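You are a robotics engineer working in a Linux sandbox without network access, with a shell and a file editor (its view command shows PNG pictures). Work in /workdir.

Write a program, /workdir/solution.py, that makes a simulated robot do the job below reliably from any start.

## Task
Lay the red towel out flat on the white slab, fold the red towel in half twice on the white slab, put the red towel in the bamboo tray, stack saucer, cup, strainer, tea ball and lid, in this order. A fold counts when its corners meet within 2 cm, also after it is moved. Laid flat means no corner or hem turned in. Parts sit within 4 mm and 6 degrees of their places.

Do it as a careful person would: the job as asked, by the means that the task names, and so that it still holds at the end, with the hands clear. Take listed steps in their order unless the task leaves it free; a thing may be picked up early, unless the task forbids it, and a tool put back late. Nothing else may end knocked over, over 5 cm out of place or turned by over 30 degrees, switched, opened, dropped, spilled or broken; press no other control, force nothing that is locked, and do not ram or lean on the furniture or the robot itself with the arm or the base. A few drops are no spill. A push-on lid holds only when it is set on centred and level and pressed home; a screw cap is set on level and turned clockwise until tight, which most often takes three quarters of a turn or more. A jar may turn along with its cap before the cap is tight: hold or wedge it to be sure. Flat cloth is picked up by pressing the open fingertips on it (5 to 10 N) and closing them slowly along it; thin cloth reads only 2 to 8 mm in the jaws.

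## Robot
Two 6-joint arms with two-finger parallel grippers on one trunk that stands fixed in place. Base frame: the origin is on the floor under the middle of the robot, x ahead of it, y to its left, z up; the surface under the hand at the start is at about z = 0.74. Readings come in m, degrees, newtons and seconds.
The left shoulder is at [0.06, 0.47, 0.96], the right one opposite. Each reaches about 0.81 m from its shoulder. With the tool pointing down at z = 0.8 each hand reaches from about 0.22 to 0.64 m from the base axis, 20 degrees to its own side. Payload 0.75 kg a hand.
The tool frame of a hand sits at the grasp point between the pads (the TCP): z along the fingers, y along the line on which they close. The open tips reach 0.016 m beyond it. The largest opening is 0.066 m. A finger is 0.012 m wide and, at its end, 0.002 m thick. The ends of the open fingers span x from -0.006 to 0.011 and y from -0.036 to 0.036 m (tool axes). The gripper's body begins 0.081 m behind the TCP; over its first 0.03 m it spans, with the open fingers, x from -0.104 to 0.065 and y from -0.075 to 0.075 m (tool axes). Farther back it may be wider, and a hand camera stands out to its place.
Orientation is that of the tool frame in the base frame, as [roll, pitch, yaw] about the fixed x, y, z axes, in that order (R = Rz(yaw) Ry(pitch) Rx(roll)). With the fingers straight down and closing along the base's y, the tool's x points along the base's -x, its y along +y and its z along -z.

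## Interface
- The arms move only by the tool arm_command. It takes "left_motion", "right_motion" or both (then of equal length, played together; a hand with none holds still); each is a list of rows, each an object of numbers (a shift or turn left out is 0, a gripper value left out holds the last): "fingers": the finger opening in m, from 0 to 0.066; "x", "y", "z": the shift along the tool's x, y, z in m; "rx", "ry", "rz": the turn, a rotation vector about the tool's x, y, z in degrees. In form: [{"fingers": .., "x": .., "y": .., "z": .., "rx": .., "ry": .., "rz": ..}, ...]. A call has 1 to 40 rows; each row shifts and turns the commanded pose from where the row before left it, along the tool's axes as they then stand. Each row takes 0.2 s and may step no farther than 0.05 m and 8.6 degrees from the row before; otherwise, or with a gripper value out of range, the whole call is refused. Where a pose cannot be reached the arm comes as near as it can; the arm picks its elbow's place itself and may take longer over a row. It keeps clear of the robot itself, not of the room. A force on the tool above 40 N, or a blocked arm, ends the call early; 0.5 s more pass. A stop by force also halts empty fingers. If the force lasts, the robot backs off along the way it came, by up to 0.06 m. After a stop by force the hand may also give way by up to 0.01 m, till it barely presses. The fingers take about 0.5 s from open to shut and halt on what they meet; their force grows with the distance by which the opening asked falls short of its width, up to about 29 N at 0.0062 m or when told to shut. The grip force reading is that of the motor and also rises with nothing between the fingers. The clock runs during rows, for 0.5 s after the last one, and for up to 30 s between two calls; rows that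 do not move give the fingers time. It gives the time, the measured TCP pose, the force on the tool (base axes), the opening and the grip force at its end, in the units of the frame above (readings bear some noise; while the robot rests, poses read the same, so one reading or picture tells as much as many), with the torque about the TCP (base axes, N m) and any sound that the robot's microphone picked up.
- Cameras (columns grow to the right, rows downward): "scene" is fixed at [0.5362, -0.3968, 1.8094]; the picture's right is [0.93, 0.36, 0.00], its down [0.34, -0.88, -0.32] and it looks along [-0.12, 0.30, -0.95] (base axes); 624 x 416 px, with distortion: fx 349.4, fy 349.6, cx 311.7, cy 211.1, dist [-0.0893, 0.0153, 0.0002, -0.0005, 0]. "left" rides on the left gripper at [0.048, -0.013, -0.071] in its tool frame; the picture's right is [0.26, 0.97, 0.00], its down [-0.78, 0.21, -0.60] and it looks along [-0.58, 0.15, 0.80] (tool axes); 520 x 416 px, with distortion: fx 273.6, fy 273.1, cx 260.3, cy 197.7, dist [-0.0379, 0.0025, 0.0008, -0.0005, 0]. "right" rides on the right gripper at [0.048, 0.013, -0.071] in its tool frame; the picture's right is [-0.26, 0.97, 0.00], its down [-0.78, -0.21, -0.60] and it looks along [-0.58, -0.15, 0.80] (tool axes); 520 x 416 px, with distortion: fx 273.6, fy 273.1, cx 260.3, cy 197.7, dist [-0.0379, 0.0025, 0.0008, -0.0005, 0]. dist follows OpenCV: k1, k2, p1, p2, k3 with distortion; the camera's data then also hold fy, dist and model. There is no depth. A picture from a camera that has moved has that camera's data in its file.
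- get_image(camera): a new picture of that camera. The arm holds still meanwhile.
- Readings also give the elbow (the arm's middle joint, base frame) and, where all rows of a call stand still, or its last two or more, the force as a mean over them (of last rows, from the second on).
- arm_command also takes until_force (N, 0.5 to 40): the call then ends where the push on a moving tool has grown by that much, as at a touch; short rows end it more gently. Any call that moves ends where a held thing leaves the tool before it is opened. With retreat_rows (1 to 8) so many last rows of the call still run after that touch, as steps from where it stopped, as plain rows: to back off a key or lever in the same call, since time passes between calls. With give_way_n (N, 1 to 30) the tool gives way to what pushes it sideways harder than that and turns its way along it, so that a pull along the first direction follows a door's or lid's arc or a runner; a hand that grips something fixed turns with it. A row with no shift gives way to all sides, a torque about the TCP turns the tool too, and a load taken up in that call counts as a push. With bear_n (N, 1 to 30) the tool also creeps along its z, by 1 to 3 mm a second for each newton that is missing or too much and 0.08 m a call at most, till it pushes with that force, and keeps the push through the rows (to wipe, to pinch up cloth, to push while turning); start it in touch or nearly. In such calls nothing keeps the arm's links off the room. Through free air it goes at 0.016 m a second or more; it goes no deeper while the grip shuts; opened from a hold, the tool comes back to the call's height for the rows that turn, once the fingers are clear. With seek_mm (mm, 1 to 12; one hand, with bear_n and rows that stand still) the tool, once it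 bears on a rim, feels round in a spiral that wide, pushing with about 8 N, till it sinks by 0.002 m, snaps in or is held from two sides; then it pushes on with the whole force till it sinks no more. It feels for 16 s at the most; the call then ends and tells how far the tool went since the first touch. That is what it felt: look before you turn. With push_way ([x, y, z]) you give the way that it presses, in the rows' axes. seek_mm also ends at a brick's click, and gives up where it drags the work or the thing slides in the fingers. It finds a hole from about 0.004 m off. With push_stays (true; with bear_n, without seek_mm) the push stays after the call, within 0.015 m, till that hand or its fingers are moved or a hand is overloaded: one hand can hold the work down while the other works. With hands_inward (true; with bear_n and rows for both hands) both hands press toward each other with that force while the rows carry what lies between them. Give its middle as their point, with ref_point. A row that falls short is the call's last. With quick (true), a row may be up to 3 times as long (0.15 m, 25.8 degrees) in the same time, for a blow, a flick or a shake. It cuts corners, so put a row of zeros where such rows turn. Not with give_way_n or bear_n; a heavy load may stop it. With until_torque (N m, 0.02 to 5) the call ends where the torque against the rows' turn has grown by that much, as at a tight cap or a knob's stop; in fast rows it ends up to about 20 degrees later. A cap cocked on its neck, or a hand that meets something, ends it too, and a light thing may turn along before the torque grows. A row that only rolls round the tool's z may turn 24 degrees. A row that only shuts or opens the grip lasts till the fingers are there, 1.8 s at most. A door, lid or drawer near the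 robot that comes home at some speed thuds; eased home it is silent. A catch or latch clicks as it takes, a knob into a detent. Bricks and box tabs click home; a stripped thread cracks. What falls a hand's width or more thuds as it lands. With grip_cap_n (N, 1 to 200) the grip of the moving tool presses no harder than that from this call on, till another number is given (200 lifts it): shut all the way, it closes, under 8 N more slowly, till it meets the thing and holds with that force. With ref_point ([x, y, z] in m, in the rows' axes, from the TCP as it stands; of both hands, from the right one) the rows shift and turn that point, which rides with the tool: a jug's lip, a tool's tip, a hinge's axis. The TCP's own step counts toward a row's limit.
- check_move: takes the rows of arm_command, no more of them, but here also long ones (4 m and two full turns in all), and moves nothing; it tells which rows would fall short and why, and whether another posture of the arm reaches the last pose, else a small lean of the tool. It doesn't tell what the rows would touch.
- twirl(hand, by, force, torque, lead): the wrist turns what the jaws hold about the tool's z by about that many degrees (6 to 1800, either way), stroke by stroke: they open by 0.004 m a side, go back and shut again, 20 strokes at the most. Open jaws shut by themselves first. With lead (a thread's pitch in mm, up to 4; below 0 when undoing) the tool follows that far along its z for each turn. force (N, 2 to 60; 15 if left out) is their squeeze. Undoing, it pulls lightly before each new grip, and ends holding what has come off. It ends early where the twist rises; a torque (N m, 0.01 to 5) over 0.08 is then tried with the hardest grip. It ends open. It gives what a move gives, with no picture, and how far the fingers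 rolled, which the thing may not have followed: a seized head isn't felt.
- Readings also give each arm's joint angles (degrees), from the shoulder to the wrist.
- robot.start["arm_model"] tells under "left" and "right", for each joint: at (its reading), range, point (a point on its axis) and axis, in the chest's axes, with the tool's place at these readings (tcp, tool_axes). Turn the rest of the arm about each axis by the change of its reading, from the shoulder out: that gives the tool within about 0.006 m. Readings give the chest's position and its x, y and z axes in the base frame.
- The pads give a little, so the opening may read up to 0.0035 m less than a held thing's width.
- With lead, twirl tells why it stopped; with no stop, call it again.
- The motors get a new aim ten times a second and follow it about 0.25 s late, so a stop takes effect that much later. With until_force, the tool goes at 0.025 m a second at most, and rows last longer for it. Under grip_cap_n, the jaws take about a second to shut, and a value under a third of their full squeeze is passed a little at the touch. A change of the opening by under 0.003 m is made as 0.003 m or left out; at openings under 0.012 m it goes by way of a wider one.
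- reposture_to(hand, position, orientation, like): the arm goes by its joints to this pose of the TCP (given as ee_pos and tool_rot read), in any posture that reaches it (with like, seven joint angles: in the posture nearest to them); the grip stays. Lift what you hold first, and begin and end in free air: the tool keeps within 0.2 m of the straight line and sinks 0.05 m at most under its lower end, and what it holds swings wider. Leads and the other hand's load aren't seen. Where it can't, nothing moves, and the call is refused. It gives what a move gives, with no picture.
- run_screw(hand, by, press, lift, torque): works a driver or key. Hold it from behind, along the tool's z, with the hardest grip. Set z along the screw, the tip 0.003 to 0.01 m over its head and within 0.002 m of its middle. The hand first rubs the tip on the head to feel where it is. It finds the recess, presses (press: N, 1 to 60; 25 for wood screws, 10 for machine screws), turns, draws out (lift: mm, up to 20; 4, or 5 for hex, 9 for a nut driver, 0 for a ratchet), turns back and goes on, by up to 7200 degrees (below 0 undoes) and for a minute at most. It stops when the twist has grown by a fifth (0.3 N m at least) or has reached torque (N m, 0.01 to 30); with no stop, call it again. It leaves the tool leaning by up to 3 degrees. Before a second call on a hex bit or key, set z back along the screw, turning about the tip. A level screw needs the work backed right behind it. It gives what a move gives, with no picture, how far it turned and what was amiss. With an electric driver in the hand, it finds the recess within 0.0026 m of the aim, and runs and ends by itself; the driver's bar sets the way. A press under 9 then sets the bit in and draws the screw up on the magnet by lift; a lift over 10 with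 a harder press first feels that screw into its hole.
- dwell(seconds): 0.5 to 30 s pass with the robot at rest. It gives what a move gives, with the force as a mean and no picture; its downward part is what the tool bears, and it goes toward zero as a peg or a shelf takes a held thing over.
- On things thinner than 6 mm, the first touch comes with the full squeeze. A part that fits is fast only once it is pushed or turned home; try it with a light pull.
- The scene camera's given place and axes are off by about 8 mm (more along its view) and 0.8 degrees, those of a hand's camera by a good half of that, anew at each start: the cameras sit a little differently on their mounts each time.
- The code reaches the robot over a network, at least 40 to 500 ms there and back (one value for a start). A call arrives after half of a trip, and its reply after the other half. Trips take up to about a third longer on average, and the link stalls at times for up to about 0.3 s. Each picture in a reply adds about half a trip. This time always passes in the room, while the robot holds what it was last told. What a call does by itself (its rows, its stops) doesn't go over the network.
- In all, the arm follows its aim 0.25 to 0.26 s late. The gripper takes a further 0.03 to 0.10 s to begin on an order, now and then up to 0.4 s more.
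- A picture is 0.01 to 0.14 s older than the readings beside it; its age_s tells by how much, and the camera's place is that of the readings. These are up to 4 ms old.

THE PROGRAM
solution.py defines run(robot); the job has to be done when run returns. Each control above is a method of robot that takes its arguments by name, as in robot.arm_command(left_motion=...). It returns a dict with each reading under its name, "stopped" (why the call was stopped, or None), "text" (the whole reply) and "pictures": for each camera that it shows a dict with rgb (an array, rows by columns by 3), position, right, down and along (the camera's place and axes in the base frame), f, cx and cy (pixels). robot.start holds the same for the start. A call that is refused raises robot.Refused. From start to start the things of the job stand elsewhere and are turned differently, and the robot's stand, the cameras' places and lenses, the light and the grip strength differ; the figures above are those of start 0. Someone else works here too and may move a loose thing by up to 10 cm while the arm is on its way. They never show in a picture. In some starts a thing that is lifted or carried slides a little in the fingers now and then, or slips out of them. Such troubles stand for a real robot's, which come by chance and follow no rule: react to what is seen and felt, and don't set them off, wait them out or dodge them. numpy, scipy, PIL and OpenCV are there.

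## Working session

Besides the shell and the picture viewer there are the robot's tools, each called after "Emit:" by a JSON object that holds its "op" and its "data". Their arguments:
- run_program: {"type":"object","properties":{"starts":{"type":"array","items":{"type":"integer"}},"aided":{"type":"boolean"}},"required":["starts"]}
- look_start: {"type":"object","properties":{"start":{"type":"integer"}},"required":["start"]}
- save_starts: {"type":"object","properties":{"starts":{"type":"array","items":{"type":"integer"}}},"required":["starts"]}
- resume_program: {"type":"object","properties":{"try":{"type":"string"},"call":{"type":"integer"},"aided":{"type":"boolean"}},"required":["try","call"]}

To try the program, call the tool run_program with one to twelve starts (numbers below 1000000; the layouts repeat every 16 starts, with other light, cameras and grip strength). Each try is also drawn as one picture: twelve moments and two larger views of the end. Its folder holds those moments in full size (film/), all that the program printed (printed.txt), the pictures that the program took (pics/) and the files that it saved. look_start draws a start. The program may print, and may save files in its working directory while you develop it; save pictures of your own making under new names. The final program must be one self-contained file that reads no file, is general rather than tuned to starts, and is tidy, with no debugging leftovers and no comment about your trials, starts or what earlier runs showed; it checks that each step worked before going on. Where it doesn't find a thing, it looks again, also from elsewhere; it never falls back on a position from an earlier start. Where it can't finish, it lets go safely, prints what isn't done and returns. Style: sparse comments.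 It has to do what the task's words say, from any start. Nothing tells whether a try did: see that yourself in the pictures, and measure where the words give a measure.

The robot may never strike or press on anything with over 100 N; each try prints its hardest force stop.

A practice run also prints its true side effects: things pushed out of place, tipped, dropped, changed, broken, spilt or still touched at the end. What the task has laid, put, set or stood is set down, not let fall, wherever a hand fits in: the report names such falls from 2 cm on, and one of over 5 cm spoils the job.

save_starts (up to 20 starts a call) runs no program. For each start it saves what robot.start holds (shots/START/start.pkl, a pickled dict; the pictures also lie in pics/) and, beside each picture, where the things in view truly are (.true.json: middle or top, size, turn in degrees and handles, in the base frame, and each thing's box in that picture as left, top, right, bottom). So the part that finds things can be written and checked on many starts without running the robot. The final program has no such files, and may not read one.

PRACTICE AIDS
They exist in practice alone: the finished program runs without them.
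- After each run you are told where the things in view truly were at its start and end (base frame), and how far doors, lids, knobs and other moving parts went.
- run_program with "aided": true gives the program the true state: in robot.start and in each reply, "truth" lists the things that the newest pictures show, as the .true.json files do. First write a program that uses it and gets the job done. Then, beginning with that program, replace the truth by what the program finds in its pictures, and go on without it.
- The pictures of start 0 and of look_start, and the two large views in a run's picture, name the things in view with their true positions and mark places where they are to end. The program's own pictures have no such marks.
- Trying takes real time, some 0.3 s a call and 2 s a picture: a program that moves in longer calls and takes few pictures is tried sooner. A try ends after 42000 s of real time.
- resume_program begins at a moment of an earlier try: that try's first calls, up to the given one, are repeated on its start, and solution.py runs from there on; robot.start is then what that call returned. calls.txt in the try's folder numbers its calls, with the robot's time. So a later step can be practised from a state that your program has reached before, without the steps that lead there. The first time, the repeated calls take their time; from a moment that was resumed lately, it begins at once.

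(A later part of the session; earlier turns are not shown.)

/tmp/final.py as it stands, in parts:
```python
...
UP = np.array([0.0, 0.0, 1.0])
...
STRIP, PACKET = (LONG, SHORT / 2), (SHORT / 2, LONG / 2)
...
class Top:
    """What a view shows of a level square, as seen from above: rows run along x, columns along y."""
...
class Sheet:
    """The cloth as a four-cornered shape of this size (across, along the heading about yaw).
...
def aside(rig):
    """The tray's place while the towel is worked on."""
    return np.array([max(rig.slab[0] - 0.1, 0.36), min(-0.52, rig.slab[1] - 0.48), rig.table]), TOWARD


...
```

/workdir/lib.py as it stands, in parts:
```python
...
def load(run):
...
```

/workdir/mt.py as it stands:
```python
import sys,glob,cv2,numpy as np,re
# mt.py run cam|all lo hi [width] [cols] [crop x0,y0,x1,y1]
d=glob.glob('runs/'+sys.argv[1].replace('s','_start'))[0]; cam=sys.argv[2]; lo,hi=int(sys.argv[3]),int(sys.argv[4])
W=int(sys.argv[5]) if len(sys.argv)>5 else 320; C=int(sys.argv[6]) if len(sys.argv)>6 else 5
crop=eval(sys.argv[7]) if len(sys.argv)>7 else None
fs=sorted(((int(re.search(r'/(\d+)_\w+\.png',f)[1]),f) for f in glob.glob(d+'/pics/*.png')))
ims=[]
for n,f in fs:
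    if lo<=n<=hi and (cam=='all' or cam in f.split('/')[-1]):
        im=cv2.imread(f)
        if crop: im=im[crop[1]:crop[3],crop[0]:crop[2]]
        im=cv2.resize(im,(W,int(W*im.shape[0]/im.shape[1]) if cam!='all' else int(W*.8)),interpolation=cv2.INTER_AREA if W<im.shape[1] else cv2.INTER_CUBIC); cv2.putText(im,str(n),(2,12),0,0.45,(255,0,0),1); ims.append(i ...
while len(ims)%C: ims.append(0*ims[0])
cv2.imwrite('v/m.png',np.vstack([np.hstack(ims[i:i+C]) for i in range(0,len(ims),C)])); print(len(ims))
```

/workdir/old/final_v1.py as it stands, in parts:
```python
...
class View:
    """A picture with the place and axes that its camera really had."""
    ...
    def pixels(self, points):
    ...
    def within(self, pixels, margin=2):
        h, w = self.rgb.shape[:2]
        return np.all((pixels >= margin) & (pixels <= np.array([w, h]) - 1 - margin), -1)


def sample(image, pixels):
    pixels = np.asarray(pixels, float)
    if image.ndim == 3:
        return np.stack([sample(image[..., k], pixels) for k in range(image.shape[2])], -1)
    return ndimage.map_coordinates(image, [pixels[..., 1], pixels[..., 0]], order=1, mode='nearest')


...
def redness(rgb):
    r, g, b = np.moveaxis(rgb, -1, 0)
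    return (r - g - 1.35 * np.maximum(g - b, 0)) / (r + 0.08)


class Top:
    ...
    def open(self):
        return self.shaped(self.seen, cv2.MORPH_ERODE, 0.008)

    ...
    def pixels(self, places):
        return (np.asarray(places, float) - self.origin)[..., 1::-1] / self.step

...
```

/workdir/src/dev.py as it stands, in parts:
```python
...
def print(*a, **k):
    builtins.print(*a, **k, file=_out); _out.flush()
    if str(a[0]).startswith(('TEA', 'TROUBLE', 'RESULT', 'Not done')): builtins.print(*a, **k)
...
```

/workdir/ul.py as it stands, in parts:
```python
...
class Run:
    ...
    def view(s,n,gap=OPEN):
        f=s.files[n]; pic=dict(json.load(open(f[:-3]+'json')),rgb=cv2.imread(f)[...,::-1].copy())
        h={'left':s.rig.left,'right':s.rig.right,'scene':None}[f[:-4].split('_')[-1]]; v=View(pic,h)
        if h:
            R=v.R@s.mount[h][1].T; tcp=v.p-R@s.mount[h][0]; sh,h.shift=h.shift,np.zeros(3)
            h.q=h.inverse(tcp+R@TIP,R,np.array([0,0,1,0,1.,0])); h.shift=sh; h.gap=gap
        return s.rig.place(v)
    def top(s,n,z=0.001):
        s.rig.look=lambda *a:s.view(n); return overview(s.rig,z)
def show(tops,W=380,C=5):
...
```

```bash
cd /workdir; cat src/parts.py src/tea.py
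```

```text
# ---------------------------------------------------------------- seeing the tea things

BOARD_TOP = 0.01
ROUND = np.array([direction(a) for a in range(0, 360, 6)])


class Part:
    """A round thing. Its rings are (radius, height over the foot, thickness, side on which green lies: 1 inside, -1 outside, 0 any).

    grip is (width, height, how far the fingertips go past it, force); seat is the foot's height over that of the part it stands in."""

    def __init__(self, name, radius, height, rings, grip=None, base=None, seat=0.0):
        self.name, self.radius, self.height, self.rings = name, radius, height, np.array(rings)
        self.grip, self.base, self.seat = grip, base, seat
        self.foot, self.home, self.axis, self.placed = None, None, UP, False


def tea_set():
    saucer = Part('saucer', 0.051, 0.0145, [(0.0504, 0.0145, 0.003, 1), (0.0272, 0.012, 0, 0)])
    cup = Part('cup', 0.031, 0.066, [(0.0273, 0.066, 0, -1), (0.031, 0.066, 0, 0)], (0.062, 0.06, 0.012, 22), saucer, 0.005)
    strainer = Part('strainer', 0.0314, 0.043, [(0.0314, 0.043, 0.002, 0), (0.0231, 0.043, 0, 0)], (0.0628, 0.042, 0.006, 12), cup, 0.0255)
    ball = Part('tea ball', 0.013, 0.026, [(0.0123, 0.0113, 0, 0)], (0.026, 0.0113, 0.004, 6), strainer, 0.002)
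    lid = Part('lid', 0.032, 0.033, [(0.0322, 0.01, 0.003, 0), (0.0083, 0.031, 0, 0)], (0.017, 0.024, 0.007, 22), strainer, 0.036)
    return saucer, cup, strainer, ball, lid


PARTS = SAUCER, CUP, STRAINER, BALL, LID = tea_set()


def greenness(rgb):
    r, g, b = np.moveaxis(rgb, -1, 0)
    return (g - np.maximum(r, b)) / (g + 0.1)


def likeness(top, part):
    """How much the surroundings of each point look like this part from above, and how much of them is seen."""
    def mean(image, inner, outer):
        r = np.hypot(*np.mgrid[-32:33, -32:33]) * top.step
        kernel = ((r >= inner) & (r <= outer)).astype(np.float32)
        total, area = (cv2.filter2D((m * top.seen).astype(np.float32), -1, kernel / kernel.sum(), borderType=cv2.BORDER_CONSTANT) for m in (image, 1))
        return np.maximum(total, 0) / np.maximum(area, 0.2)

    rgb = cv2.GaussianBlur(top.rgb, (0, 0), 0.6)
    green, light = np.clip(greenness(rgb) / 0.1, 0, 1), rgb.max(2)
    grey = np.clip((0.25 - np.ptp(rgb, axis=2) / (light + 0.05)) / 0.1, 0, 1)
    slopes = [cv2.Sobel(np.log(rgb + 0.1), -1, *k) for k in ((1, 0), (0, 1))]
    edge = np.clip(np.sqrt(np.sum(np.square(slopes), (0, 3))) / 1.2, 0, 1)
    r = part.radius
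    if part is CUP:
        score = mean(green, 0.027, 0.031) * mean((1 - green) * np.clip(light / 0.4, 0, 1), 0, 0.024)
    elif part is STRAINER:
        score = mean(grey, 0, r - 0.002) * mean(edge, r - 0.002, r + 0.002) * (1 - 0.8 * mean(edge, r + 0.007, r + 0.012)) * mean(edge, 0.012, 0.025) ** 0.5
    elif part is BALL:
        brown = np.clip(((rgb[..., 0] - rgb[..., 2]) / (light + 0.05) - 0.12) / 0.12, 0, 1) * (1 - green)
        score = mean(brown, 0, r - 0.002) * mean(edge, r - 0.002, r + 0.002) ** 0.5 * (1 - mean(np.clip(light / 0.8, 0, 1), r + 0.003, r + 0.012)) \
            * (1 - 0.7 * mean(brown, r + 0.003, r + 0.012))
    else:
        score = mean(green, 0, r - 0.002) - mean(green, r + 0.003, r + 0.01)
    return score, mean(1, 0, r) * cv2.blur(top.seen.astype(np.float32), (int(2 * r / top.step),) * 2) ** 2


def spot(views, part, centre, feet, taken=(), half=0.3):
    """The likeliest place of this part's foot, clear of the taken (place, radius), and its score."""
    best = (None, 0.0)
    for z in feet:
        tops = [Top(v, at(centre, z + part.rings[0, 1]), half, 0.002) for v in views]
        scores, weights = np.array([likeness(top, part) for top in tops]).swapaxes(0, 1)
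        score = (scores * weights).sum(0) / (weights.sum(0) + 0.1)
        places = tops[0].places(np.stack(np.meshgrid(*[np.arange(len(score))] * 2), -1))
        for p, r in taken:
            score[np.linalg.norm(places[..., :2] - p[:2], axis=2) < 0.8 * (r + part.radius)] = 0
        if score.max() > best[1]:
            best = (at(places.reshape(-1, 3)[score.argmax()], z), float(score.max()))
    return best


def upright(axis):
    """The least turn that takes z to axis."""
    normal = np.cross(UP, axis)
    return turned(unit(normal) * np.arctan2(np.linalg.norm(normal), axis[2]))


def ring_pixels(view, part, foot, axis, wider=0.0):
    """Where the rings show, for one foot or many."""
    toward = view.p - np.reshape(foot, (-1, 3)).mean(0)
    if part is BALL:
        return view.pixels((foot + part.rings[0, 1] * UP)[..., None, :] + (part.rings[0, 0] + wider) * ROUND @ upright(unit(toward - part.rings[0, 1] * UP)).T)
    out = ROUND @ upright(axis).T
    points = [(r + wider) * out + (z - thick * (out @ toward > r))[:, None] * axis for r, z, thick, _ in part.rings]
    return view.pixels(foot[..., None, :] + np.concatenate(points))


def fit_rings(views, part, foot, axis=UP, reach=0.012, rise=0.003, lean=1.0):
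    """Foot and axis for which the rings lie on edges, and the share of them that does (nan if they are out of sight).

    reach, rise and lean (degrees) tell how far off the first guess may be."""
    kinds = np.repeat(part.rings[:, 3], 60)

    def pose(z):
        return foot + z[:3] * [reach, reach, rise], turned(upright(axis) @ [*z[3:] * np.radians(lean), 0]) @ axis

    def strength(image, pixels, normals):
        step = sample(image, pixels - normals) - sample(image, pixels + normals)
        return np.where(kinds, np.maximum(2 * kinds * step[..., 3], 0), np.linalg.norm(step[..., :3], axis=-1))

    def normals_at(view, z):
        pixels = ring_pixels(view, part, *pose(z))
        along = (np.roll(pixels.reshape(-1, 60, 2), 1, 1) - np.roll(pixels.reshape(-1, 60, 2), -1, 1)).reshape(-1, 2)
        normals = along[:, ::-1] * [1, -1] / (np.linalg.norm(along, axis=1)[:, None] + 1e-9)
        return pixels, normals * np.sign(np.sum(normals * (ring_pixels(view, part, *pose(z), 0.001) - pixels), 1))[:, None]

    def shown(view, pixels):
        return view.within(pixels, 3) & (sample(view.clear, pixels) > 0)

    images = []
    for view in views:
        rgb = cv2.GaussianBlur(view.rgb.astype(np.float32), (0, 0), 1.2) / view.white
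        images.append(np.dstack([np.log(rgb + 0.1), greenness(rgb)]))
    pixel = min(np.linalg.norm(foot + part.height * UP - v.p) / v.f for v in views)
    steps = np.linspace(-1, 1, 2 * int(reach / pixel / 2) + 3)
    grid = np.array([(x, y, 0) for x in steps for y in steps])
    votes = np.zeros(len(grid))
    for view, image in zip(views, images):
        pixels = ring_pixels(view, part, foot + grid * reach, axis)
        votes += (np.sqrt(np.minimum(strength(image, pixels, 2 * normals_at(view, np.zeros(5))[1]), 0.8)) * shown(view, pixels)).sum(1)
    z = np.r_[grid[votes.argmax()], 0, 0]
    for gate in (8, 5, 4) if part is BALL else (8, 5, 3, 2):
        found = []
        for view, image in zip(views, images):
            pixels, normals = normals_at(view, z)
            offsets = np.arange(-gate, gate + 0.1, 0.5)
            profile = strength(image, pixels + offsets[:, None, None] * normals, normals)
            k = np.clip(np.argmax(profile * (1 - 0.4 * (offsets[:, None] / gate) ** 2), 0), 1, len(offsets) - 2)
            before, peak, after = (profile[k + d, np.arange(len(k))] for d in (-1, 0, 1))
            shift = np.clip(0.5 * (before - after) / np.minimum(before - 2 * peak + after, -1e-6), -2, 2)
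            edges = pixels + (offsets[k] + 0.5 * shift)[:, None] * normals
            seen = shown(view, pixels + gate * normals) & shown(view, pixels - gate * normals)
            found.append((view, edges, normals, seen, seen & (peak > 0.05) & (np.abs(shift) < 2)))

        def misses(z):
            return np.concatenate([np.sum((ring_pixels(view, part, *pose(z)) - edges) * normals, 1)[keep] for view, edges, normals, _, keep in found])

        if sum(f[3][:60].sum() for f in found) < 12:
            return foot, axis, np.nan
        if not any(f[4].any() for f in found):
            return foot, axis, 0.0
        z = robust_fit(misses, z, max(gate / 3, 1.0), 3)
    on = [keep & (np.abs(np.sum((ring_pixels(view, part, *pose(z)) - edges) * normals, 1)) < 0.65 * gate) for view, edges, normals, _, keep in found]
    seen = np.sum([f[3] for f in found], 0).reshape(-1, 60).sum(1)
    weights = np.array([3, 1])[:len(seen)]
    return *pose(z), float(np.sum(on, 0).reshape(-1, 60).sum(1) @ weights / (seen @ weights))


def measure(views, part, guess, levels, reach=0.012):
    """Foot, axis and support of a part near guess: level at one of these heights, the likeliest first, or leaning on something."""
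    fits = [(*fit[:2], fit[2] - 0.04 * (k > 0)) for k, z in enumerate(levels) for fit in [fit_rings(views, part, at(guess, z), UP, reach, 0.0004, 0.4)]]
    if part is not BALL and not part.placed and not any(fit[2] > (0.85 if part is LID else 0.7) for fit in fits):
        axes = [UP] + [turned(0.3 * direction(a)) @ UP for a in range(0, 360, 60)]
        fits += [(*fit[:2], fit[2] - 0.1) for axis in axes for fit in [fit_rings(views, part, guess + 0.003 * UP, axis, reach, 0.005, 8.0)]]
    return max(fits, key=lambda fit: np.nan_to_num(fit[2]))


def on_board(view, foot):
    top = Top(view, foot, 0.035, 0.002)
    r, _, b = np.moveaxis(top.rgb, -1, 0)
    ring = foot + np.concatenate([0.022 * ROUND, 0.03 * ROUND])
    return top.value((r < 0.6) & (r - b < 0.2 * r + 0.01) & top.seen, ring).sum() > 0.4 * top.value(top.seen, ring).sum()


def ball_in(view, floor):
    """The tea ball's foot on the strainer's floor, or None."""
    top = Top(view, floor + BALL.rings[0, 1] * UP, 0.025, 0.0005)
    r, _, b = np.moveaxis(cv2.GaussianBlur(top.rgb, (0, 0), 1.5), -1, 0)
    brown = (r - b) / (r + 0.05)
    if top.value(brown, floor + 0.003 * ROUND).mean() < 0.065:
        return None
    spots = floor + np.concatenate([k * ROUND for k in np.arange(0, 0.008, 0.0005)])
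    inner, outer = (top.value(brown, spots[:, None] + k * ROUND) for k in (0.012, 0.0145))
    return spots[np.argmax(np.sqrt(np.maximum(inner - outer, 0)).mean(1))]


# ---------------------------------------------------------------- stacking the tea things

OVERVIEWS = [(0.25, 0.3, 0), (0.42, 0.24, 0), (0.4, 0.42, -30), (0.27, 0.16, 0), (0.5, 0.36, 0), (0.28, 0.44, 0)]
STAND = (0.185, 0.095)      # front of the robot's platform, and its top over the table


def hide(view, points):
    pixels = view.pixels(points)
    pixels = pixels[pixels[:, 0] > -1e3]
    if len(pixels) > 2:
        cv2.fillConvexPoly(view.clear, cv2.convexHull(pixels.round().astype(np.int32)), 0)


def look_past(rig, h):
    """A view with the fingers masked as they stand, and with them what they hold, which is measured anew."""
    view = rig.look(h)
    tip, R = h.pose
    ends = np.array([[(x, y, z) for x in xs for y in (-0.001, thick)] for xs, thick, z in (((-0.007, 0.007), 0.003, 0.001), ((-0.028, 0.024), 0.034, -0.07))])
    view.clear[:] = 1
    for side in (-1, 1):
        hide(view, tip + (np.linspace(*ends, 15).reshape(-1, 3) + [0, h.gap / 2, 0]) * [1, side, 1] @ R.T)
    if h.load:
        part, foot, axis = h.load[0], tip + R @ h.load[1], R @ h.load[2]
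        if part is not BALL:
            fits = [fit_rings([view], part, foot, axis, *doubt) for doubt in ((0.004, 0.0015, 0.2), (0.01, 0.004, 8.0))]
            fit = fits[int(np.nan_to_num(fits[1][2]) > np.nan_to_num(fits[0][2]) + 0.15)]
            if np.linalg.norm(fit[0] - foot) > 0.0025 or fit is fits[1] or not fit[2] > 0.55: print('   in hand', ((fit[0] - foot) * 1000).round(1), np.degrees(fit[1] - axis).round(1), np.round([f[2] for f in fits], 2), h.gap, off_truth(rig, part, *fit[:2])) #D
            if fit[2] > 0.5:
                foot, axis = fit[:2]
                h.load = (part, R.T @ (foot - tip), R.T @ axis)
        hide(view, np.concatenate([foot + z * axis + (part.radius + 0.001) * ROUND @ upright(axis).T for z in (0, part.rings[0, 1])]))
    return view


def room(rig, h, tip, R, gap, but):
    """Least distance from the hand in this pose to the tea things, the table and the robot's platform."""
    centres, radii = h.balls(tip, R, gap)
    gaps = [np.hypot(np.maximum(centres[:, 0] - STAND[0], 0), np.maximum(centres[:, 2] - rig.table - STAND[1], 0)) - radii,
            (centres[:, 2] - radii - rig.table - BOARD_TOP)[radii > 0.012]]
    for part in PARTS:
        if part.foot is not None and part not in but:
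            aside = np.linalg.norm(centres[:, :2] - part.foot[:2], axis=1) - part.radius
            gaps.append(np.hypot(np.maximum(aside, 0), np.maximum(centres[:, 2] - part.foot[2] - part.height, 0)) - radii)
    return float(np.concatenate(gaps).min())


def under(part):
    return [part] + (under(part.base) if part.base else [])


def seat_of(part):
    return at(part.base.foot, SAUCER.foot[2] + sum(p.seat for p in under(part)))


def gripping(part, foot, axis, yaw, tilt):
    R = upright(axis) @ tool(yaw, tilt)
    return foot + part.grip[1] * axis + part.grip[2] * R[:, 2], R


def opening(part):
    return min(OPEN, part.grip[0] + 0.02)


def plan_grip(rig, h, part):
    """Yaw and tilt of the grip, and the yaw at the stack, that leave the most room and are nearest to upright."""
    def best_yaw(foot, axis, tilt, but):
        ways = []
        for off in range(-90, 91, 15):
            tip, R = gripping(part, foot, axis, h.bearing(foot) + off, tilt)
            poses = [tip, tip + 0.03 * UP + 0.02 * R[:, 0], tip + 0.06 * UP]
            if all(h.reaches(p, R, 1.5) for p in poses):
                free = min(room(rig, h, p, R, opening(part), but) for p in poses)
                ways.append((min(free, 0.012) + min(free, 0.002) * 4 - 4e-5 * abs(off), h.bearing(foot) + off))
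        return max(ways, default=(-1, 0))

    plans = []
    for tilt in range(-9, 50, 3):
        (a, yaw), (b, yaw_there) = best_yaw(part.foot, part.axis, tilt, under(part) if stacked(part, 0.03) else [part]), best_yaw(seat_of(part), UP, tilt, under(part))
        plans.append((a + b - 2e-4 * abs(tilt), yaw, tilt, yaw_there))
    if max(plans)[0] < 0:
        raise Trouble(f'the {part.name} cannot be gripped where it is')
    return max(plans)[1:]


def stacked(part, within):
    return part.base is not None and part.base.foot is not None and dist(part.foot, part.base.foot) < within


def seated(part, within):
    return stacked(part, within) and part.axis[2] > np.cos(np.radians(5)) and abs(part.foot[2] - seat_of(part)[2]) < 0.0035


def has(h, part):
    return -0.0055 < h.gap - part.grip[0] < 0.0025


def move(rig, h, path, **options):
    """Raises Slip if the hand loses its load on the way."""
    for _ in range(2):
        played = rig.go({h: path}, **options)
        if h.load and not has(h, h.load[0]):
            raise Slip
        if played or not h.load:
            break
        path = path[-2:]


def travel(rig, h, tip, R):
    """Up, across over the tea things, and down. A load stays as low as it can."""
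    now, R_now = h.goal
    gap, floor, clearance = (None, 0.015, np.linalg.norm(h.load[1]) + 0.02) if h.load else (OPEN, 0.08, 0.03)
    passed = [p for p in PARTS if p.foot is not None and min(dist(p.foot, q) for q in np.linspace(now, tip, 20)) < p.radius + 0.065]
    height = max([p.foot[2] + p.height for p in passed] + [rig.table + floor]) + clearance
    if dist(now, tip) < 0.04 and np.linalg.norm(turn_between(R_now, R)) < 0.3:
        move(rig, h, [(tip, R, gap)], step=0.02, rest=1)
    else:
        move(rig, h, [(at(now, max(now[2], height)), None, gap), (at(tip, max(tip[2], height)), R), (tip, R)], step=0.025, rest=1)


def likeliest(rig, views, part, centre, half, in_turn=True):
    """The part's foot: on the table or the board, clear of the others, or in its seat if that is ready."""
    taken = [(p.foot, p.radius) for p in PARTS if p.foot is not None and p is not part]
    found = [spot(views, part, centre, (rig.table, rig.table + BOARD_TOP), taken, half)]
    if in_turn and part.base:
        foot, score = spot(views, part, seat_of(part), [seat_of(part)[2]], (), 0.07)
        found += [(foot, score)] * (foot is not None and dist(foot, seat_of(part)) < 0.025)
    if in_turn: print('   spot', part.name, found) #D
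    return max(found, key=lambda f: f[1])[0]


def search(rig, h, parts, views=3):
    """Finds these parts in pictures from above."""
    seen = []
    for x, y, yaw in OVERVIEWS[:views]:
        travel(rig, h, np.array([x, y, rig.table + 0.3]), tool(yaw))
        seen.append(look_past(rig, h))
    for part in parts:
        part.foot, part.axis = None, UP
    for part in sorted(parts, key=[SAUCER, CUP, LID, STRAINER, BALL].index):
        part.foot = likeliest(rig, seen, part, (0.5, 0.3), 0.34, len(parts) == 1)


def inspect(rig, h, part, R=None):
    """A close look at the part where it was last seen. Gives the view if it is there, and updates its pose."""
    for again in range(2):
        inside = part is BALL and stacked(part, 0.02)
        top = part.foot + (STRAINER.height if inside else part.height) * UP
        R = h.lean(top + 0.05 * UP) if R is None else R
        if h.load:
            tip = top + R @ [0.025, 0.08, -0.12]
        else:
            tip = top + R @ ([0.03, 0, -0.12] if part is SAUCER else [0, 0, -0.085] if inside else [0.012, 0, -0.07])
        travel(rig, h, at(tip, max(tip[2], rig.table + 0.18 * bool(h.load))), R)
        view = look_past(rig, h)
        if inside:
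            part.foot = ball_in(view, seat_of(part))
            if part.foot is not None: print('   ball', ((part.foot - seat_of(part)) * 1000).round(1), off_truth(rig, part, part.foot, UP)) #D
            return None if part.foot is None else view
        levels = [seat_of(part)[2]] if stacked(part, 0.012) else sorted([rig.table, rig.table + BOARD_TOP], key=lambda z: abs(z - part.foot[2]))
        if part is BALL:
            levels = [rig.table + BOARD_TOP * on_board(view, part.foot)]
        foot, axis, support = measure([view], part, part.foot, levels[:1] if h.load and not again else levels)
        if not support > 0.75 or stacked(part, 0.02): print('   see', part.name, foot, 'tilt %.0f support %.2f' % (np.degrees(np.arccos(axis[2])), support), off_truth(rig, part, foot, axis)) #D
        if support > 0.58:
            if not (h.load and dist(foot, part.foot) < 0.003):
                part.foot, part.axis = foot, axis
            return view
        guess = likeliest(rig, [view], part, part.foot, 0.15)
        if guess is None or dist(guess, part.foot) < 0.005:
            return None
        part.foot, part.axis = guess, UP


def locate(rig, h, part, R=None):
    for views in (0, 3, 6):
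        if views:
            search(rig, h, [part], views)
        view = part.foot is not None and inspect(rig, h, part, R)
        if view:
            return view
    raise Trouble(f'the {part.name} was not found')


def pick(rig, h, part):
    """Grips and lifts the part, and gives the yaw for the hand at the stack; None if it has to be tried again."""
    yaw, tilt, yaw_there = plan_grip(rig, h, part)
    tip, R = gripping(part, part.foot, part.axis, yaw, tilt)
    wide = part.grip[0] > 0.05
    back = 0.02 * wide * unit(R[:, 0] - R[:, 0] @ part.axis * part.axis)
    travel(rig, h, tip + back + (part.height - part.grip[1] + part.grip[2] + 0.02) * part.axis, R)
    foot, _, support = fit_rings([look_past(rig, h)], part, part.foot, part.axis, 0.006, 0.0004, 0.4)
    if not support > 0.5:
        print('   above', ((foot - part.foot) * 1000).round(1), round(support, 2)) #D
        return None
    tip = gripping(part, foot, part.axis, yaw, tilt)[0]
    rig.go({h: [(None, None, opening(part)), (tip + back, R)]}, step=0.008)
    if wide:
        rig.settle([h], 0.001, 4, 0.002)
        rig.go({h: (tip, R)}, step=0.006)
    rig.settle([h], 0.0015, 5, 0.001 if part is BALL else 0.002)
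    rig.settle([h], 0.0022, 8, 0.0016 if part is BALL else 0.0025)
    e = h.tip - tip #D
    rig.fingers([h], 0, grip_cap_n=part.grip[3])
    print('   at grip', (e * 1000).round(1), 'tilt', tilt, 'gap', h.gap, rig.last[h.name + '_grip_force']) #D
    if not has(h, part):
        rig.fingers([h], opening(part))
        rig.go({h: (h.goal[0] + 0.05 * UP,)}, step=0.012)
        return None
    tip, R = h.pose
    pad = R.T @ (foot + part.grip[1] * part.axis - tip) * [1, 0, 1]
    h.load = (part, pad - part.grip[1] * R.T @ part.axis, R.T @ part.axis)
    part.home = foot
    move(rig, h, [(h.goal[0] + 0.03 * UP,)], step=0.01)
    part.foot = None
    return yaw_there


def holding(h, target, yaw):
    """The pose that holds the load level with its foot at target."""
    level = upright(h.goal[1] @ h.load[2]).T @ h.goal[1]
    R = about_z(np.radians(yaw + 90 - heading(level[:, 1]))) @ level
    return target - R @ h.load[1], R


def place(rig, h, yaw, bias):
    """Lets the held part go just over its seat."""
    part = h.load[0]
    base, mouth = part.base, part.base.height - part.seat

    def over(height):
        return holding(h, seat_of(part) + bias + height * UP, yaw)

    for k in range(4):
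        known = base.foot
        from_afar = k or part is not CUP and dist(h.tip, known) > 0.015
        if from_afar:
            locate(rig, h, base, over(0)[1])
        if dist(base.foot, known) > 0.003:
            print('   base moved', ((base.foot - known) * 1000).round(1)) #D
            yaw = yaw + h.bearing(base.foot) - h.bearing(known)
            for p in under(base)[1:]:
                p.foot = p.foot + at(base.foot - known, 0)
        travel(rig, h, *over(mouth + 0.012))
        foot, _, support = fit_rings([look_past(rig, h)], SAUCER, SAUCER.foot, UP, 0.004, 0.0004, 0.4)
        print('   low', ((foot - SAUCER.foot) * 1000).round(1), round(support, 2)) #D
        if support > 0.6 and dist(foot, SAUCER.foot) < 0.0025 or from_afar and not support < 0.15:
            break
        move(rig, h, [(h.goal[0] + 0.04 * UP,)])
    move(rig, h, [over(mouth + 0.004)], step=0.006)
    rig.settle([h], 0.001, 5, 0.002)
    tip, R = over(0.004 if part is LID else 0.003)
    rim = seat_of(part)[2] + mouth
    tip[2] = {BALL: rim - 0.0125 + 0.012 * abs(R[2, 0]), STRAINER: rim + 0.002 + 0.006 * abs(R[2, 0])}.get(part, tip[2])
    move(rig, h, [(tip, R)], step=0.006)
    rig.settle([h], 0.0008 if part is CUP else 0.0012, 8, 0.002)
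    rig.settle([h], 0.002, 6, 0.003)
    print('   down', ((h.tip - over(0)[0]) * 1000).round(1), h.force) #D
    rig.look(h, 'down') #D
    rig.fingers([h], min(OPEN, part.grip[0] + (0.0025 if part is BALL else 0.012)))
    if part is BALL:
        rig.fingers([h], 0.02)
    h.load, part.foot, part.axis = None, seat_of(part), UP
    rig.go({h: (tip + 0.04 * UP,)}, step=0.008)


def set_down(rig, h, spot):
    part = h.load[0]
    travel(rig, h, *holding(h, spot + 0.02 * UP, h.bearing(spot)))
    move(rig, h, [holding(h, spot + 0.001 * UP, h.bearing(spot))], step=0.006)
    rig.settle([h], 0.003, 4, 0.001)
    rig.fingers([h], min(part.grip[0] + 0.014, OPEN))
    h.load, part.foot = None, spot
    rig.go({h: (h.goal[0] + 0.04 * UP,)}, step=0.01)


def stack(rig):
    h = rig.left
    if not CUP.placed:
        search(rig, h, PARTS)
        locate(rig, h, SAUCER)
    vacant = []
    for part in [p for p in PARTS[1:] if not p.placed]:
        print(part.name, rig.last['clock']) #D
        inward = at(SAUCER.foot - part.base.foot, 0)
        bias = unit(inward) * min(np.linalg.norm(inward), 0.001) * (part is STRAINER)
        for k in range(8):
            view = locate(rig, h, part)
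            if part is CUP and stacked(CUP, 0.02):
                foot, _, support = fit_rings([view], SAUCER, SAUCER.foot, UP, 0.005, 0.0004, 0.4)
                SAUCER.foot = foot if support > 0.5 else SAUCER.foot
                print('   cup off', ((CUP.foot - SAUCER.foot) * 1000).round(1), round(support, 2)) #D
                bias = bias - 0.7 * at(CUP.foot - SAUCER.foot, 0) * seated(CUP, 0.004)
            if seated(part, {CUP: 0.0016 if k < 3 else 0.0033, BALL: 0.012}.get(part, 0.004)):
                part.placed = True
                break
            vacant += [part.foot] * (part in (CUP, STRAINER))
            try:
                yaw = pick(rig, h, part)
                spots = [p for p in vacant if all(q.foot is None or dist(p, q.foot) > q.radius + 0.04 for q in PARTS)]
                if yaw is not None and part is BALL and spots:
                    vacant = []     # set down once, the ball rocks onto its flat side and later lands without a leap
                    set_down(rig, h, min(spots, key=lambda p: dist(p, h.shoulder)))
                    rig.look(h, 'rest0') #D
                    rig.robot.dwell(seconds=20)
                elif yaw is not None:
                    place(rig, h, yaw, bias)
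            except Slip:
                print('   SLIP', h.gap, h.tip) #D
                h.load, part.foot, part.axis = None, seat_of(part) if dist(h.tip, seat_of(part)) < 0.02 else None, UP
        else:
            raise Trouble(f'the {part.name} is not in its place')
```

```bash
cd /workdir
cat > u2.py <<'E'
from ul import *
S=pickle.load(open('surveys.pkl','rb'))
OUT={}
def stats(views,slab,yaw):
    W=[];D=[]
    inside=slab+np.mgrid[-0.18:0.18:0.01,-0.23:-0.05:0.01,0:1].reshape(3,-1).T
    wood=slab+np.mgrid[0.22:0.28:0.005,-0.4:0.1:0.01,0:1].reshape(3,-1).T
    back=np.max([v.rgb.max(2) for v in views],0); fm=ndimage.binary_erosion(back<max(2*np.percentile(back,8),100),iterations=5)
    for v in views:
        for L,P in ((W,inside),(D,wood)):
            px=v.pixels(P); ok=v.within(px)&((sample(fm.astype(np.float32),px)<0.1)|(len(views)==1)); L.append(sample(v.rgb.astype(np.float32),px[ok]))
    return np.median(np.concatenate(W),0),np.median(np.concatenate(D),0),np.median(np.concatenate([v.rgb[fm] for v in views]),0)
for s,D in S.items():
    T=D['state']
    if T['slab'] is None: continue
    vs=[(d['cam'],View(dict(d['pic'],rgb=cv2.imdecode(d['pic']['rgb'],1)))) for d in D['pics'][:13]]
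    for c in ('scene','left','right'): OUT[s,c]=(*stats([v for k,v in vs if k==c],T['slab'],0),T['white'][c])
for s in range(200,212):
    r=Run('189s%d'%s,False); vs=[r.view(n) for n in sorted(r.files)[:13]]
    slab=np.array(next(t for t in json.load(open('shots/%d/pics/000_scene.true.json'%s)) if t['name']=='white slab')['top'])
    for c in ('scene','left','right'): OUT[s,c]=(*stats([v for v in vs if (v.hand.name if v.hand else 'scene')==c],slab,0),np.zeros(3))
pickle.dump(OUT,open('colours.pkl','wb'))
P=lambda a:np.percentile(a,[0,2,10,50,90,98,100]).round(3)
for c in ('scene','hand'):
    A=np.array([v for k,v in OUT.items() if (k[1]=='scene')==(c=='scene')]); un=A[:,0].max(1)<245; print(c,len(A),'unclipped',un.sum()); B=A[un]
    w=B[:,1]/B[:,0]; f=B[:,2]/B[:,0]
    print(' white max',P(A[:,0].max(1)),'r/b',P(B[:,0,0]/B[:,0,2]),'g/r',P(B[:,0,1]/B[:,0,0]))
    print(' wood r',P(w[:,0]),'g/r',P(w[:,1]/w[:,0]),'b/r',P(w[:,2]/w[:,0]),'redness',P(redness(w)))
    print(' dark r',P(f[:,0]),'g/r',P(f[:,1]/f[:,0]),'b/r',P(f[:,2]/f[:,0]))
for k,v in OUT.items():
    if v[0].max()>=250: print(k,*[x.round().astype(int) for x in v])
E
time python3 u2.py
```

```text
Traceback (most recent call last):
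  File "/workdir/u2.py", line 20, in <module>
    slab=np.array(next(t for t in json.load(open('shots/%d/pics/000_scene.true.json'%s)) if t['name']=='white slab')['top'])
                  ~~~~^^^^^^^^^^^^^^^^^^^^^^^^^^^^^^^^^^^^^^^^^^^^^^^^^^^^^^^^^^^^^^^^^^^^^^^^^^^^^^^^^^^^^^^^^^^^^^
  File "/workdir/u2.py", line 20, in <genexpr>
    slab=np.array(next(t for t in json.load(open('shots/%d/pics/000_scene.true.json'%s)) if t['name']=='white slab')['top'])
                                                                                            ~^^^^^^^^
TypeError: string indices must be integers, not 'str'

real	0m14.162s
user	0m13.744s
sys	0m0.475s
```

```bash
cd /workdir; head -c 200 shots/200/pics/000_scene.true.json; echo; sed -i "s/for t in json.load(open('shots\/%d\/pics\/000_scene.true.json'%s)) if/for t in next(x for x in json.load(open('shots\/%d\/pics\/000_scene.true.json'%s)).values() if isinstance(x,list)) if/" u2.py; python3 u2.py
```

```text
{"time_s": 0.0, "things": [{"name": "red towel", "centre": [0.578, 0.054, 0.761], "corners": [[0.503, 0.012, 0.762], [0.551, -0.066, 0.741], [0.663, 0.122, 0.769], [0.562, 0.155, 0.742]], "top_z": 0.8
scene 129 unclipped 64
 white max [199.    213.869 226.004 245.433 254.815 254.979 255.   ] r/b [0.973 0.988 0.998 1.048 1.104 1.127 1.14 ] g/r [0.946 0.947 0.955 0.978 1.014 1.022 1.027]
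 wood r [0.56  0.565 0.579 0.601 0.626 0.693 0.72 ] g/r [0.754 0.759 0.769 0.787 0.797 0.799 0.81 ] b/r [0.57  0.579 0.594 0.621 0.639 0.65  0.655] redness [-0.029 -0.027 -0.021 -0.009  0.002  0.006  0.011]
 dark r [0.345 0.361 0.384 0.455 0.533 0.553 0.556] g/r [0.798 0.801 0.826 0.941 1.006 1.02  1.029] b/r [0.645 0.651 0.673 0.81  1.024 1.06  1.068]
hand 258 unclipped 226
 white max [181.073 189.848 202.081 224.929 246.906 254.    254.643] r/b [0.941 0.971 1.02  1.093 1.157 1.198 1.232] g/r [0.884 0.915 0.934 0.965 1.    1.015 1.048]
 wood r [0.446 0.537 0.56  0.596 0.643 0.732 0.944] g/r [0.724 0.758 0.776 0.789 0.8   0.822 0.972] b/r [0.529 0.572 0.601 0.619 0.636 0.656 0.944] redness [-0.053 -0.036 -0.026 -0.015 -0.005  0.007  0.018]
 dark r [0.187 0.201 0.211 0.226 0.243 0.253 0.294] g/r [0.917 0.934 0.949 0.972 0.994 1.004 1.023] b/r [0.89  0.913 0.931 0.965 0.997 1.02  1.038]
(3, 'scene') [255 255 255] [203 156 120] [154 142 115] [255 254 252]
(4, 'scene') [254 254 254] [183 144 109] [107 107 106] [252 252 242]
(6, 'scene') [248 254 254] [153 123  97] [139 121 104] [216 218 213]
(7, 'scene') [254 254 254] [162 127 100] [105 103 102] [251 248 238]
(8, 'scene') [254 254 253] [159 126  97] [141 121  96] [230 225 213]
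(11, 'right') [253 251 243] [151 118  89] [58 56 53] [240 235 226]
(17, 'scene') [254 254 246] [158 121  91] [124 112  90] [248 238 224]
(20, 'scene') [254 251 239] [168 126  93] [112 107  97] [253 238 217]
(20, 'right') [254 253 253] [161 126  95] [62 59 55] [252 252 242]
(21, 'scene') [255 255 255] [180 137 100] [159 126  97] [255 254 234]
(21, 'right') [251 247 229] [157 122  88] [59 56 51] [237 231 212]
(22, 'scene') [253 243 236] [155 116  90] [102  96  96] [232 217 208]
(32, 'scene') [255 254 253] [162 122  94] [133 114  91] [239 227 216]
(32, 'right') [254 249 238] [151 112  84] [59 53 50] [250 232 219]
(35, 'scene') [253 240 222] [158 113  80] [107  97  89] [250 231 209]
(35, 'right') [254 253 234] [157 115  81] [60 54 47] [253 240 215]
(39, 'right') [254 254 253] [153 120  92] [59 57 55] [240 236 227]
(42, 'scene') [254 254 248] [159 127  98] [110 106 103] [242 236 219]
(43, 'scene') [254 251 242] [156 119  90] [132 112  90] [241 230 218]
(43, 'right') [253 246 241] [159 121  92] [57 53 52] [241 231 224]
(45, 'right') [254 250 239] [155 116  87] [56 52 49] [245 231 220]
(46, 'scene') [254 254 248] [164 125  91] [145 116  87] [237 225 204]
(47, 'scene') [254 250 236] [154 114  84] [104  97  92] [248 232 213]
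(48, 'scene') [253 244 235] [154 116  87] [136 110  86] [232 220 206]
(54, 'scene') [254 254 254] [166 134 102] [115 117 116] [233 234 219]
(54, 'right') [252 250 231] [146 113  81] [56 53 48] [230 224 204]
(55, 'scene') [254 254 254] [165 130  99] [118 117 115] [233 227 215]
(60, 'scene') [255 255 255] [156 126  99] [143 122  98] [226 227 220]
(64, 'scene') [254 254 250] [164 124  93] [141 116  95] [246 233 220]
(65, 'scene') [233 249 253] [144 122  98] [111 113  95] [206 216 213]
(66, 'scene') [249 253 250] [205 150 103] [115 108  87] [219 216 200]
(67, 'scene') [255 255 254] [178 130  97] [150 124  95] [246 224 206]
(68, 'scene') [254 241 224] [165 120  87] [111 101  94] [243 221 200]
(71, 'scene') [255 255 255] [172 132 101] [137 122 100] [247 237 225]
(75, 'scene') [255 255 255] [178 135 100] [139 126  98] [247 238 219]
(76, 'scene') [254 254 249] [163 126  92] [109 105  98] [219 208 183]
(77, 'scene') [238 245 252] [136 111  92] [117 101  87] [200 202 205]
(81, 'right') [254 253 243] [149 116  88] [58 55 51] [231 225 209]
(84, 'scene') [254 254 252] [158 124  98] [103 102 103] [241 233 223]
(86, 'scene') [250 242 236] [144 110  85] [100  97  96] [233 223 215]
(87, 'scene') [251 253 253] [154 121  94] [139 112  91] [236 232 224]
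(90, 'scene') [254 254 254] [167 133 102] [141 126 101] [239 236 224]
(92, 'scene') [255 252 238] [169 123  88] [141 113  83] [231 209 186]
(92, 'left') [253 243 228] [149 111  80] [54 50 46] [236 223 202]
(93, 'scene') [255 254 244] [171 128  91] [119 113 105] [245 233 208]
(95, 'scene') [255 255 254] [195 142 106] [114 108  98] [254 246 229]
(96, 'scene') [255 255 254] [178 135  97] [157 127 101] [251 242 219]
(98, 'scene') [254 254 254] [180 135 101] [128 117 110] [253 250 231]
(98, 'left') [253 235 216] [154 109  77] [60 52 47] [242 219 198]
(99, 'scene') [255 255 255] [199 149 107] [122 118  98] [248 242 226]
(101, 'scene') [255 255 246] [171 133  97] [116 115 109] [238 231 211]
(102, 'scene') [251 248 242] [159 121  91] [141 117  95] [234 222 208]
(104, 'scene') [254 250 249] [158 122  95] [110 106  92] [238 231 225]
(105, 'scene') [253 248 239] [167 126  93] [133 119  94] [234 223 209]
(108, 'left') [255 255 255] [218 181 144] [87 90 89] [255 260 254]
(113, 'scene') [254 253 247] [176 124  88] [126 111  90] [254 241 220]
(113, 'left') [254 253 251] [163 121  90] [71 64 59] [233 217 200]
(113, 'right') [254 253 234] [140 103  75] [54 49 44] [227 210 192]
(114, 'scene') [234 244 254] [137 114  97] [122 105  94] [224 234 245]
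(119, 'scene') [254 254 254] [219 152 108] [134 111 101] [254 238 225]
(120, 'scene') [255 254 244] [162 118  86] [112 102  84] [245 233 216]
(120, 'right') [255 251 234] [130  97  72] [47 44 42] [212 204 195]
(123, 'scene') [253 244 236] [170 125  90] [155 122  94] [245 229 209]
(126, 'scene') [252 248 240] [145 113  87] [123 107  84] [221 215 204]
(202, 'scene') [255 255 249] [185 132  95] [125 113  91] [0 0 0]
(202, 'left') [253 237 218] [144 104  76] [60 54 51] [0 0 0]
(204, 'scene') [255 255 255] [184 139 104] [126 119 115] [0 0 0]
(206, 'scene') [254 254 254] [148 119  94] [110 106 100] [0 0 0]
(208, 'left') [252 241 227] [147 112  83] [55 52 49] [0 0 0]
(211, 'left') [254 254 254] [160 150 132] [65 77 85] [0 0 0]
```

```bash
cd /workdir; cat > u3.py <<'E'
from ul import *
T=[];L=[]
for s in (200,208,209,207,210,203,201,206,205):
    r=Run('189s%d'%s); c=aside(r.rig)[0]
    for n,f in sorted(r.files.items()):
        if 'right' in f:
            j=json.load(open(f[:-3]+'json'))
            if j['position'][1]<-0.38 and abs(j['right'][0])>0.7 and 1.0<j['position'][2]<1.12:
                v=r.view(n)
                if np.linalg.norm(r.rig.right.tip-c-[0.033,0.045,0.25])<0.04:
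                    t=Top(v,c+0.012*UP,0.2,0.001); e=Sheet(t,PACKET,-95).excess; print(s,n,(e*1000).round().astype(int).tolist()); T.append((t,'%d %d'%(s,n)))
show(T,380,5)
E
python3 u3.py
```

```text
200 2224 [[9, 10, 8, 7, 7, 5, 4], [3, 4, 7, 7, 10, 13, 14]]
208 670 [[12, 13, 12, 9, 8, 6, 4], [2, 4, 5, 6, 4, 9, 12]]
209 1512 [[13, 12, 10, 8, 8, 7, 7], [7, 5, 4, 4, 6, 9, 12]]
207 432 [[8, 8, 7, 6, 4, 4, 2], [4, 3, 5, 6, 5, 6, 6]]
210 536 [[8, 8, 6, 5, 3, 3, 3], [3, 2, 4, 4, 4, 4, 6]]
203 655 [[8, 7, 5, 4, 5, 6, 6], [0, 1, 3, 4, 4, 5, 7]]
201 669 [[7, 7, 6, 7, 7, 5, 4], [4, 0, 1, 2, 1, 3, 5]]
206 1184 [[11, 9, 7, 7, 7, 5, 6], [4, 2, 2, 1, 2, 2, 3]]
205 497 [[9, 11, 10, 11, 10, 7, 6], [10, 14, 18, 14, 14, 14, 13]]
```

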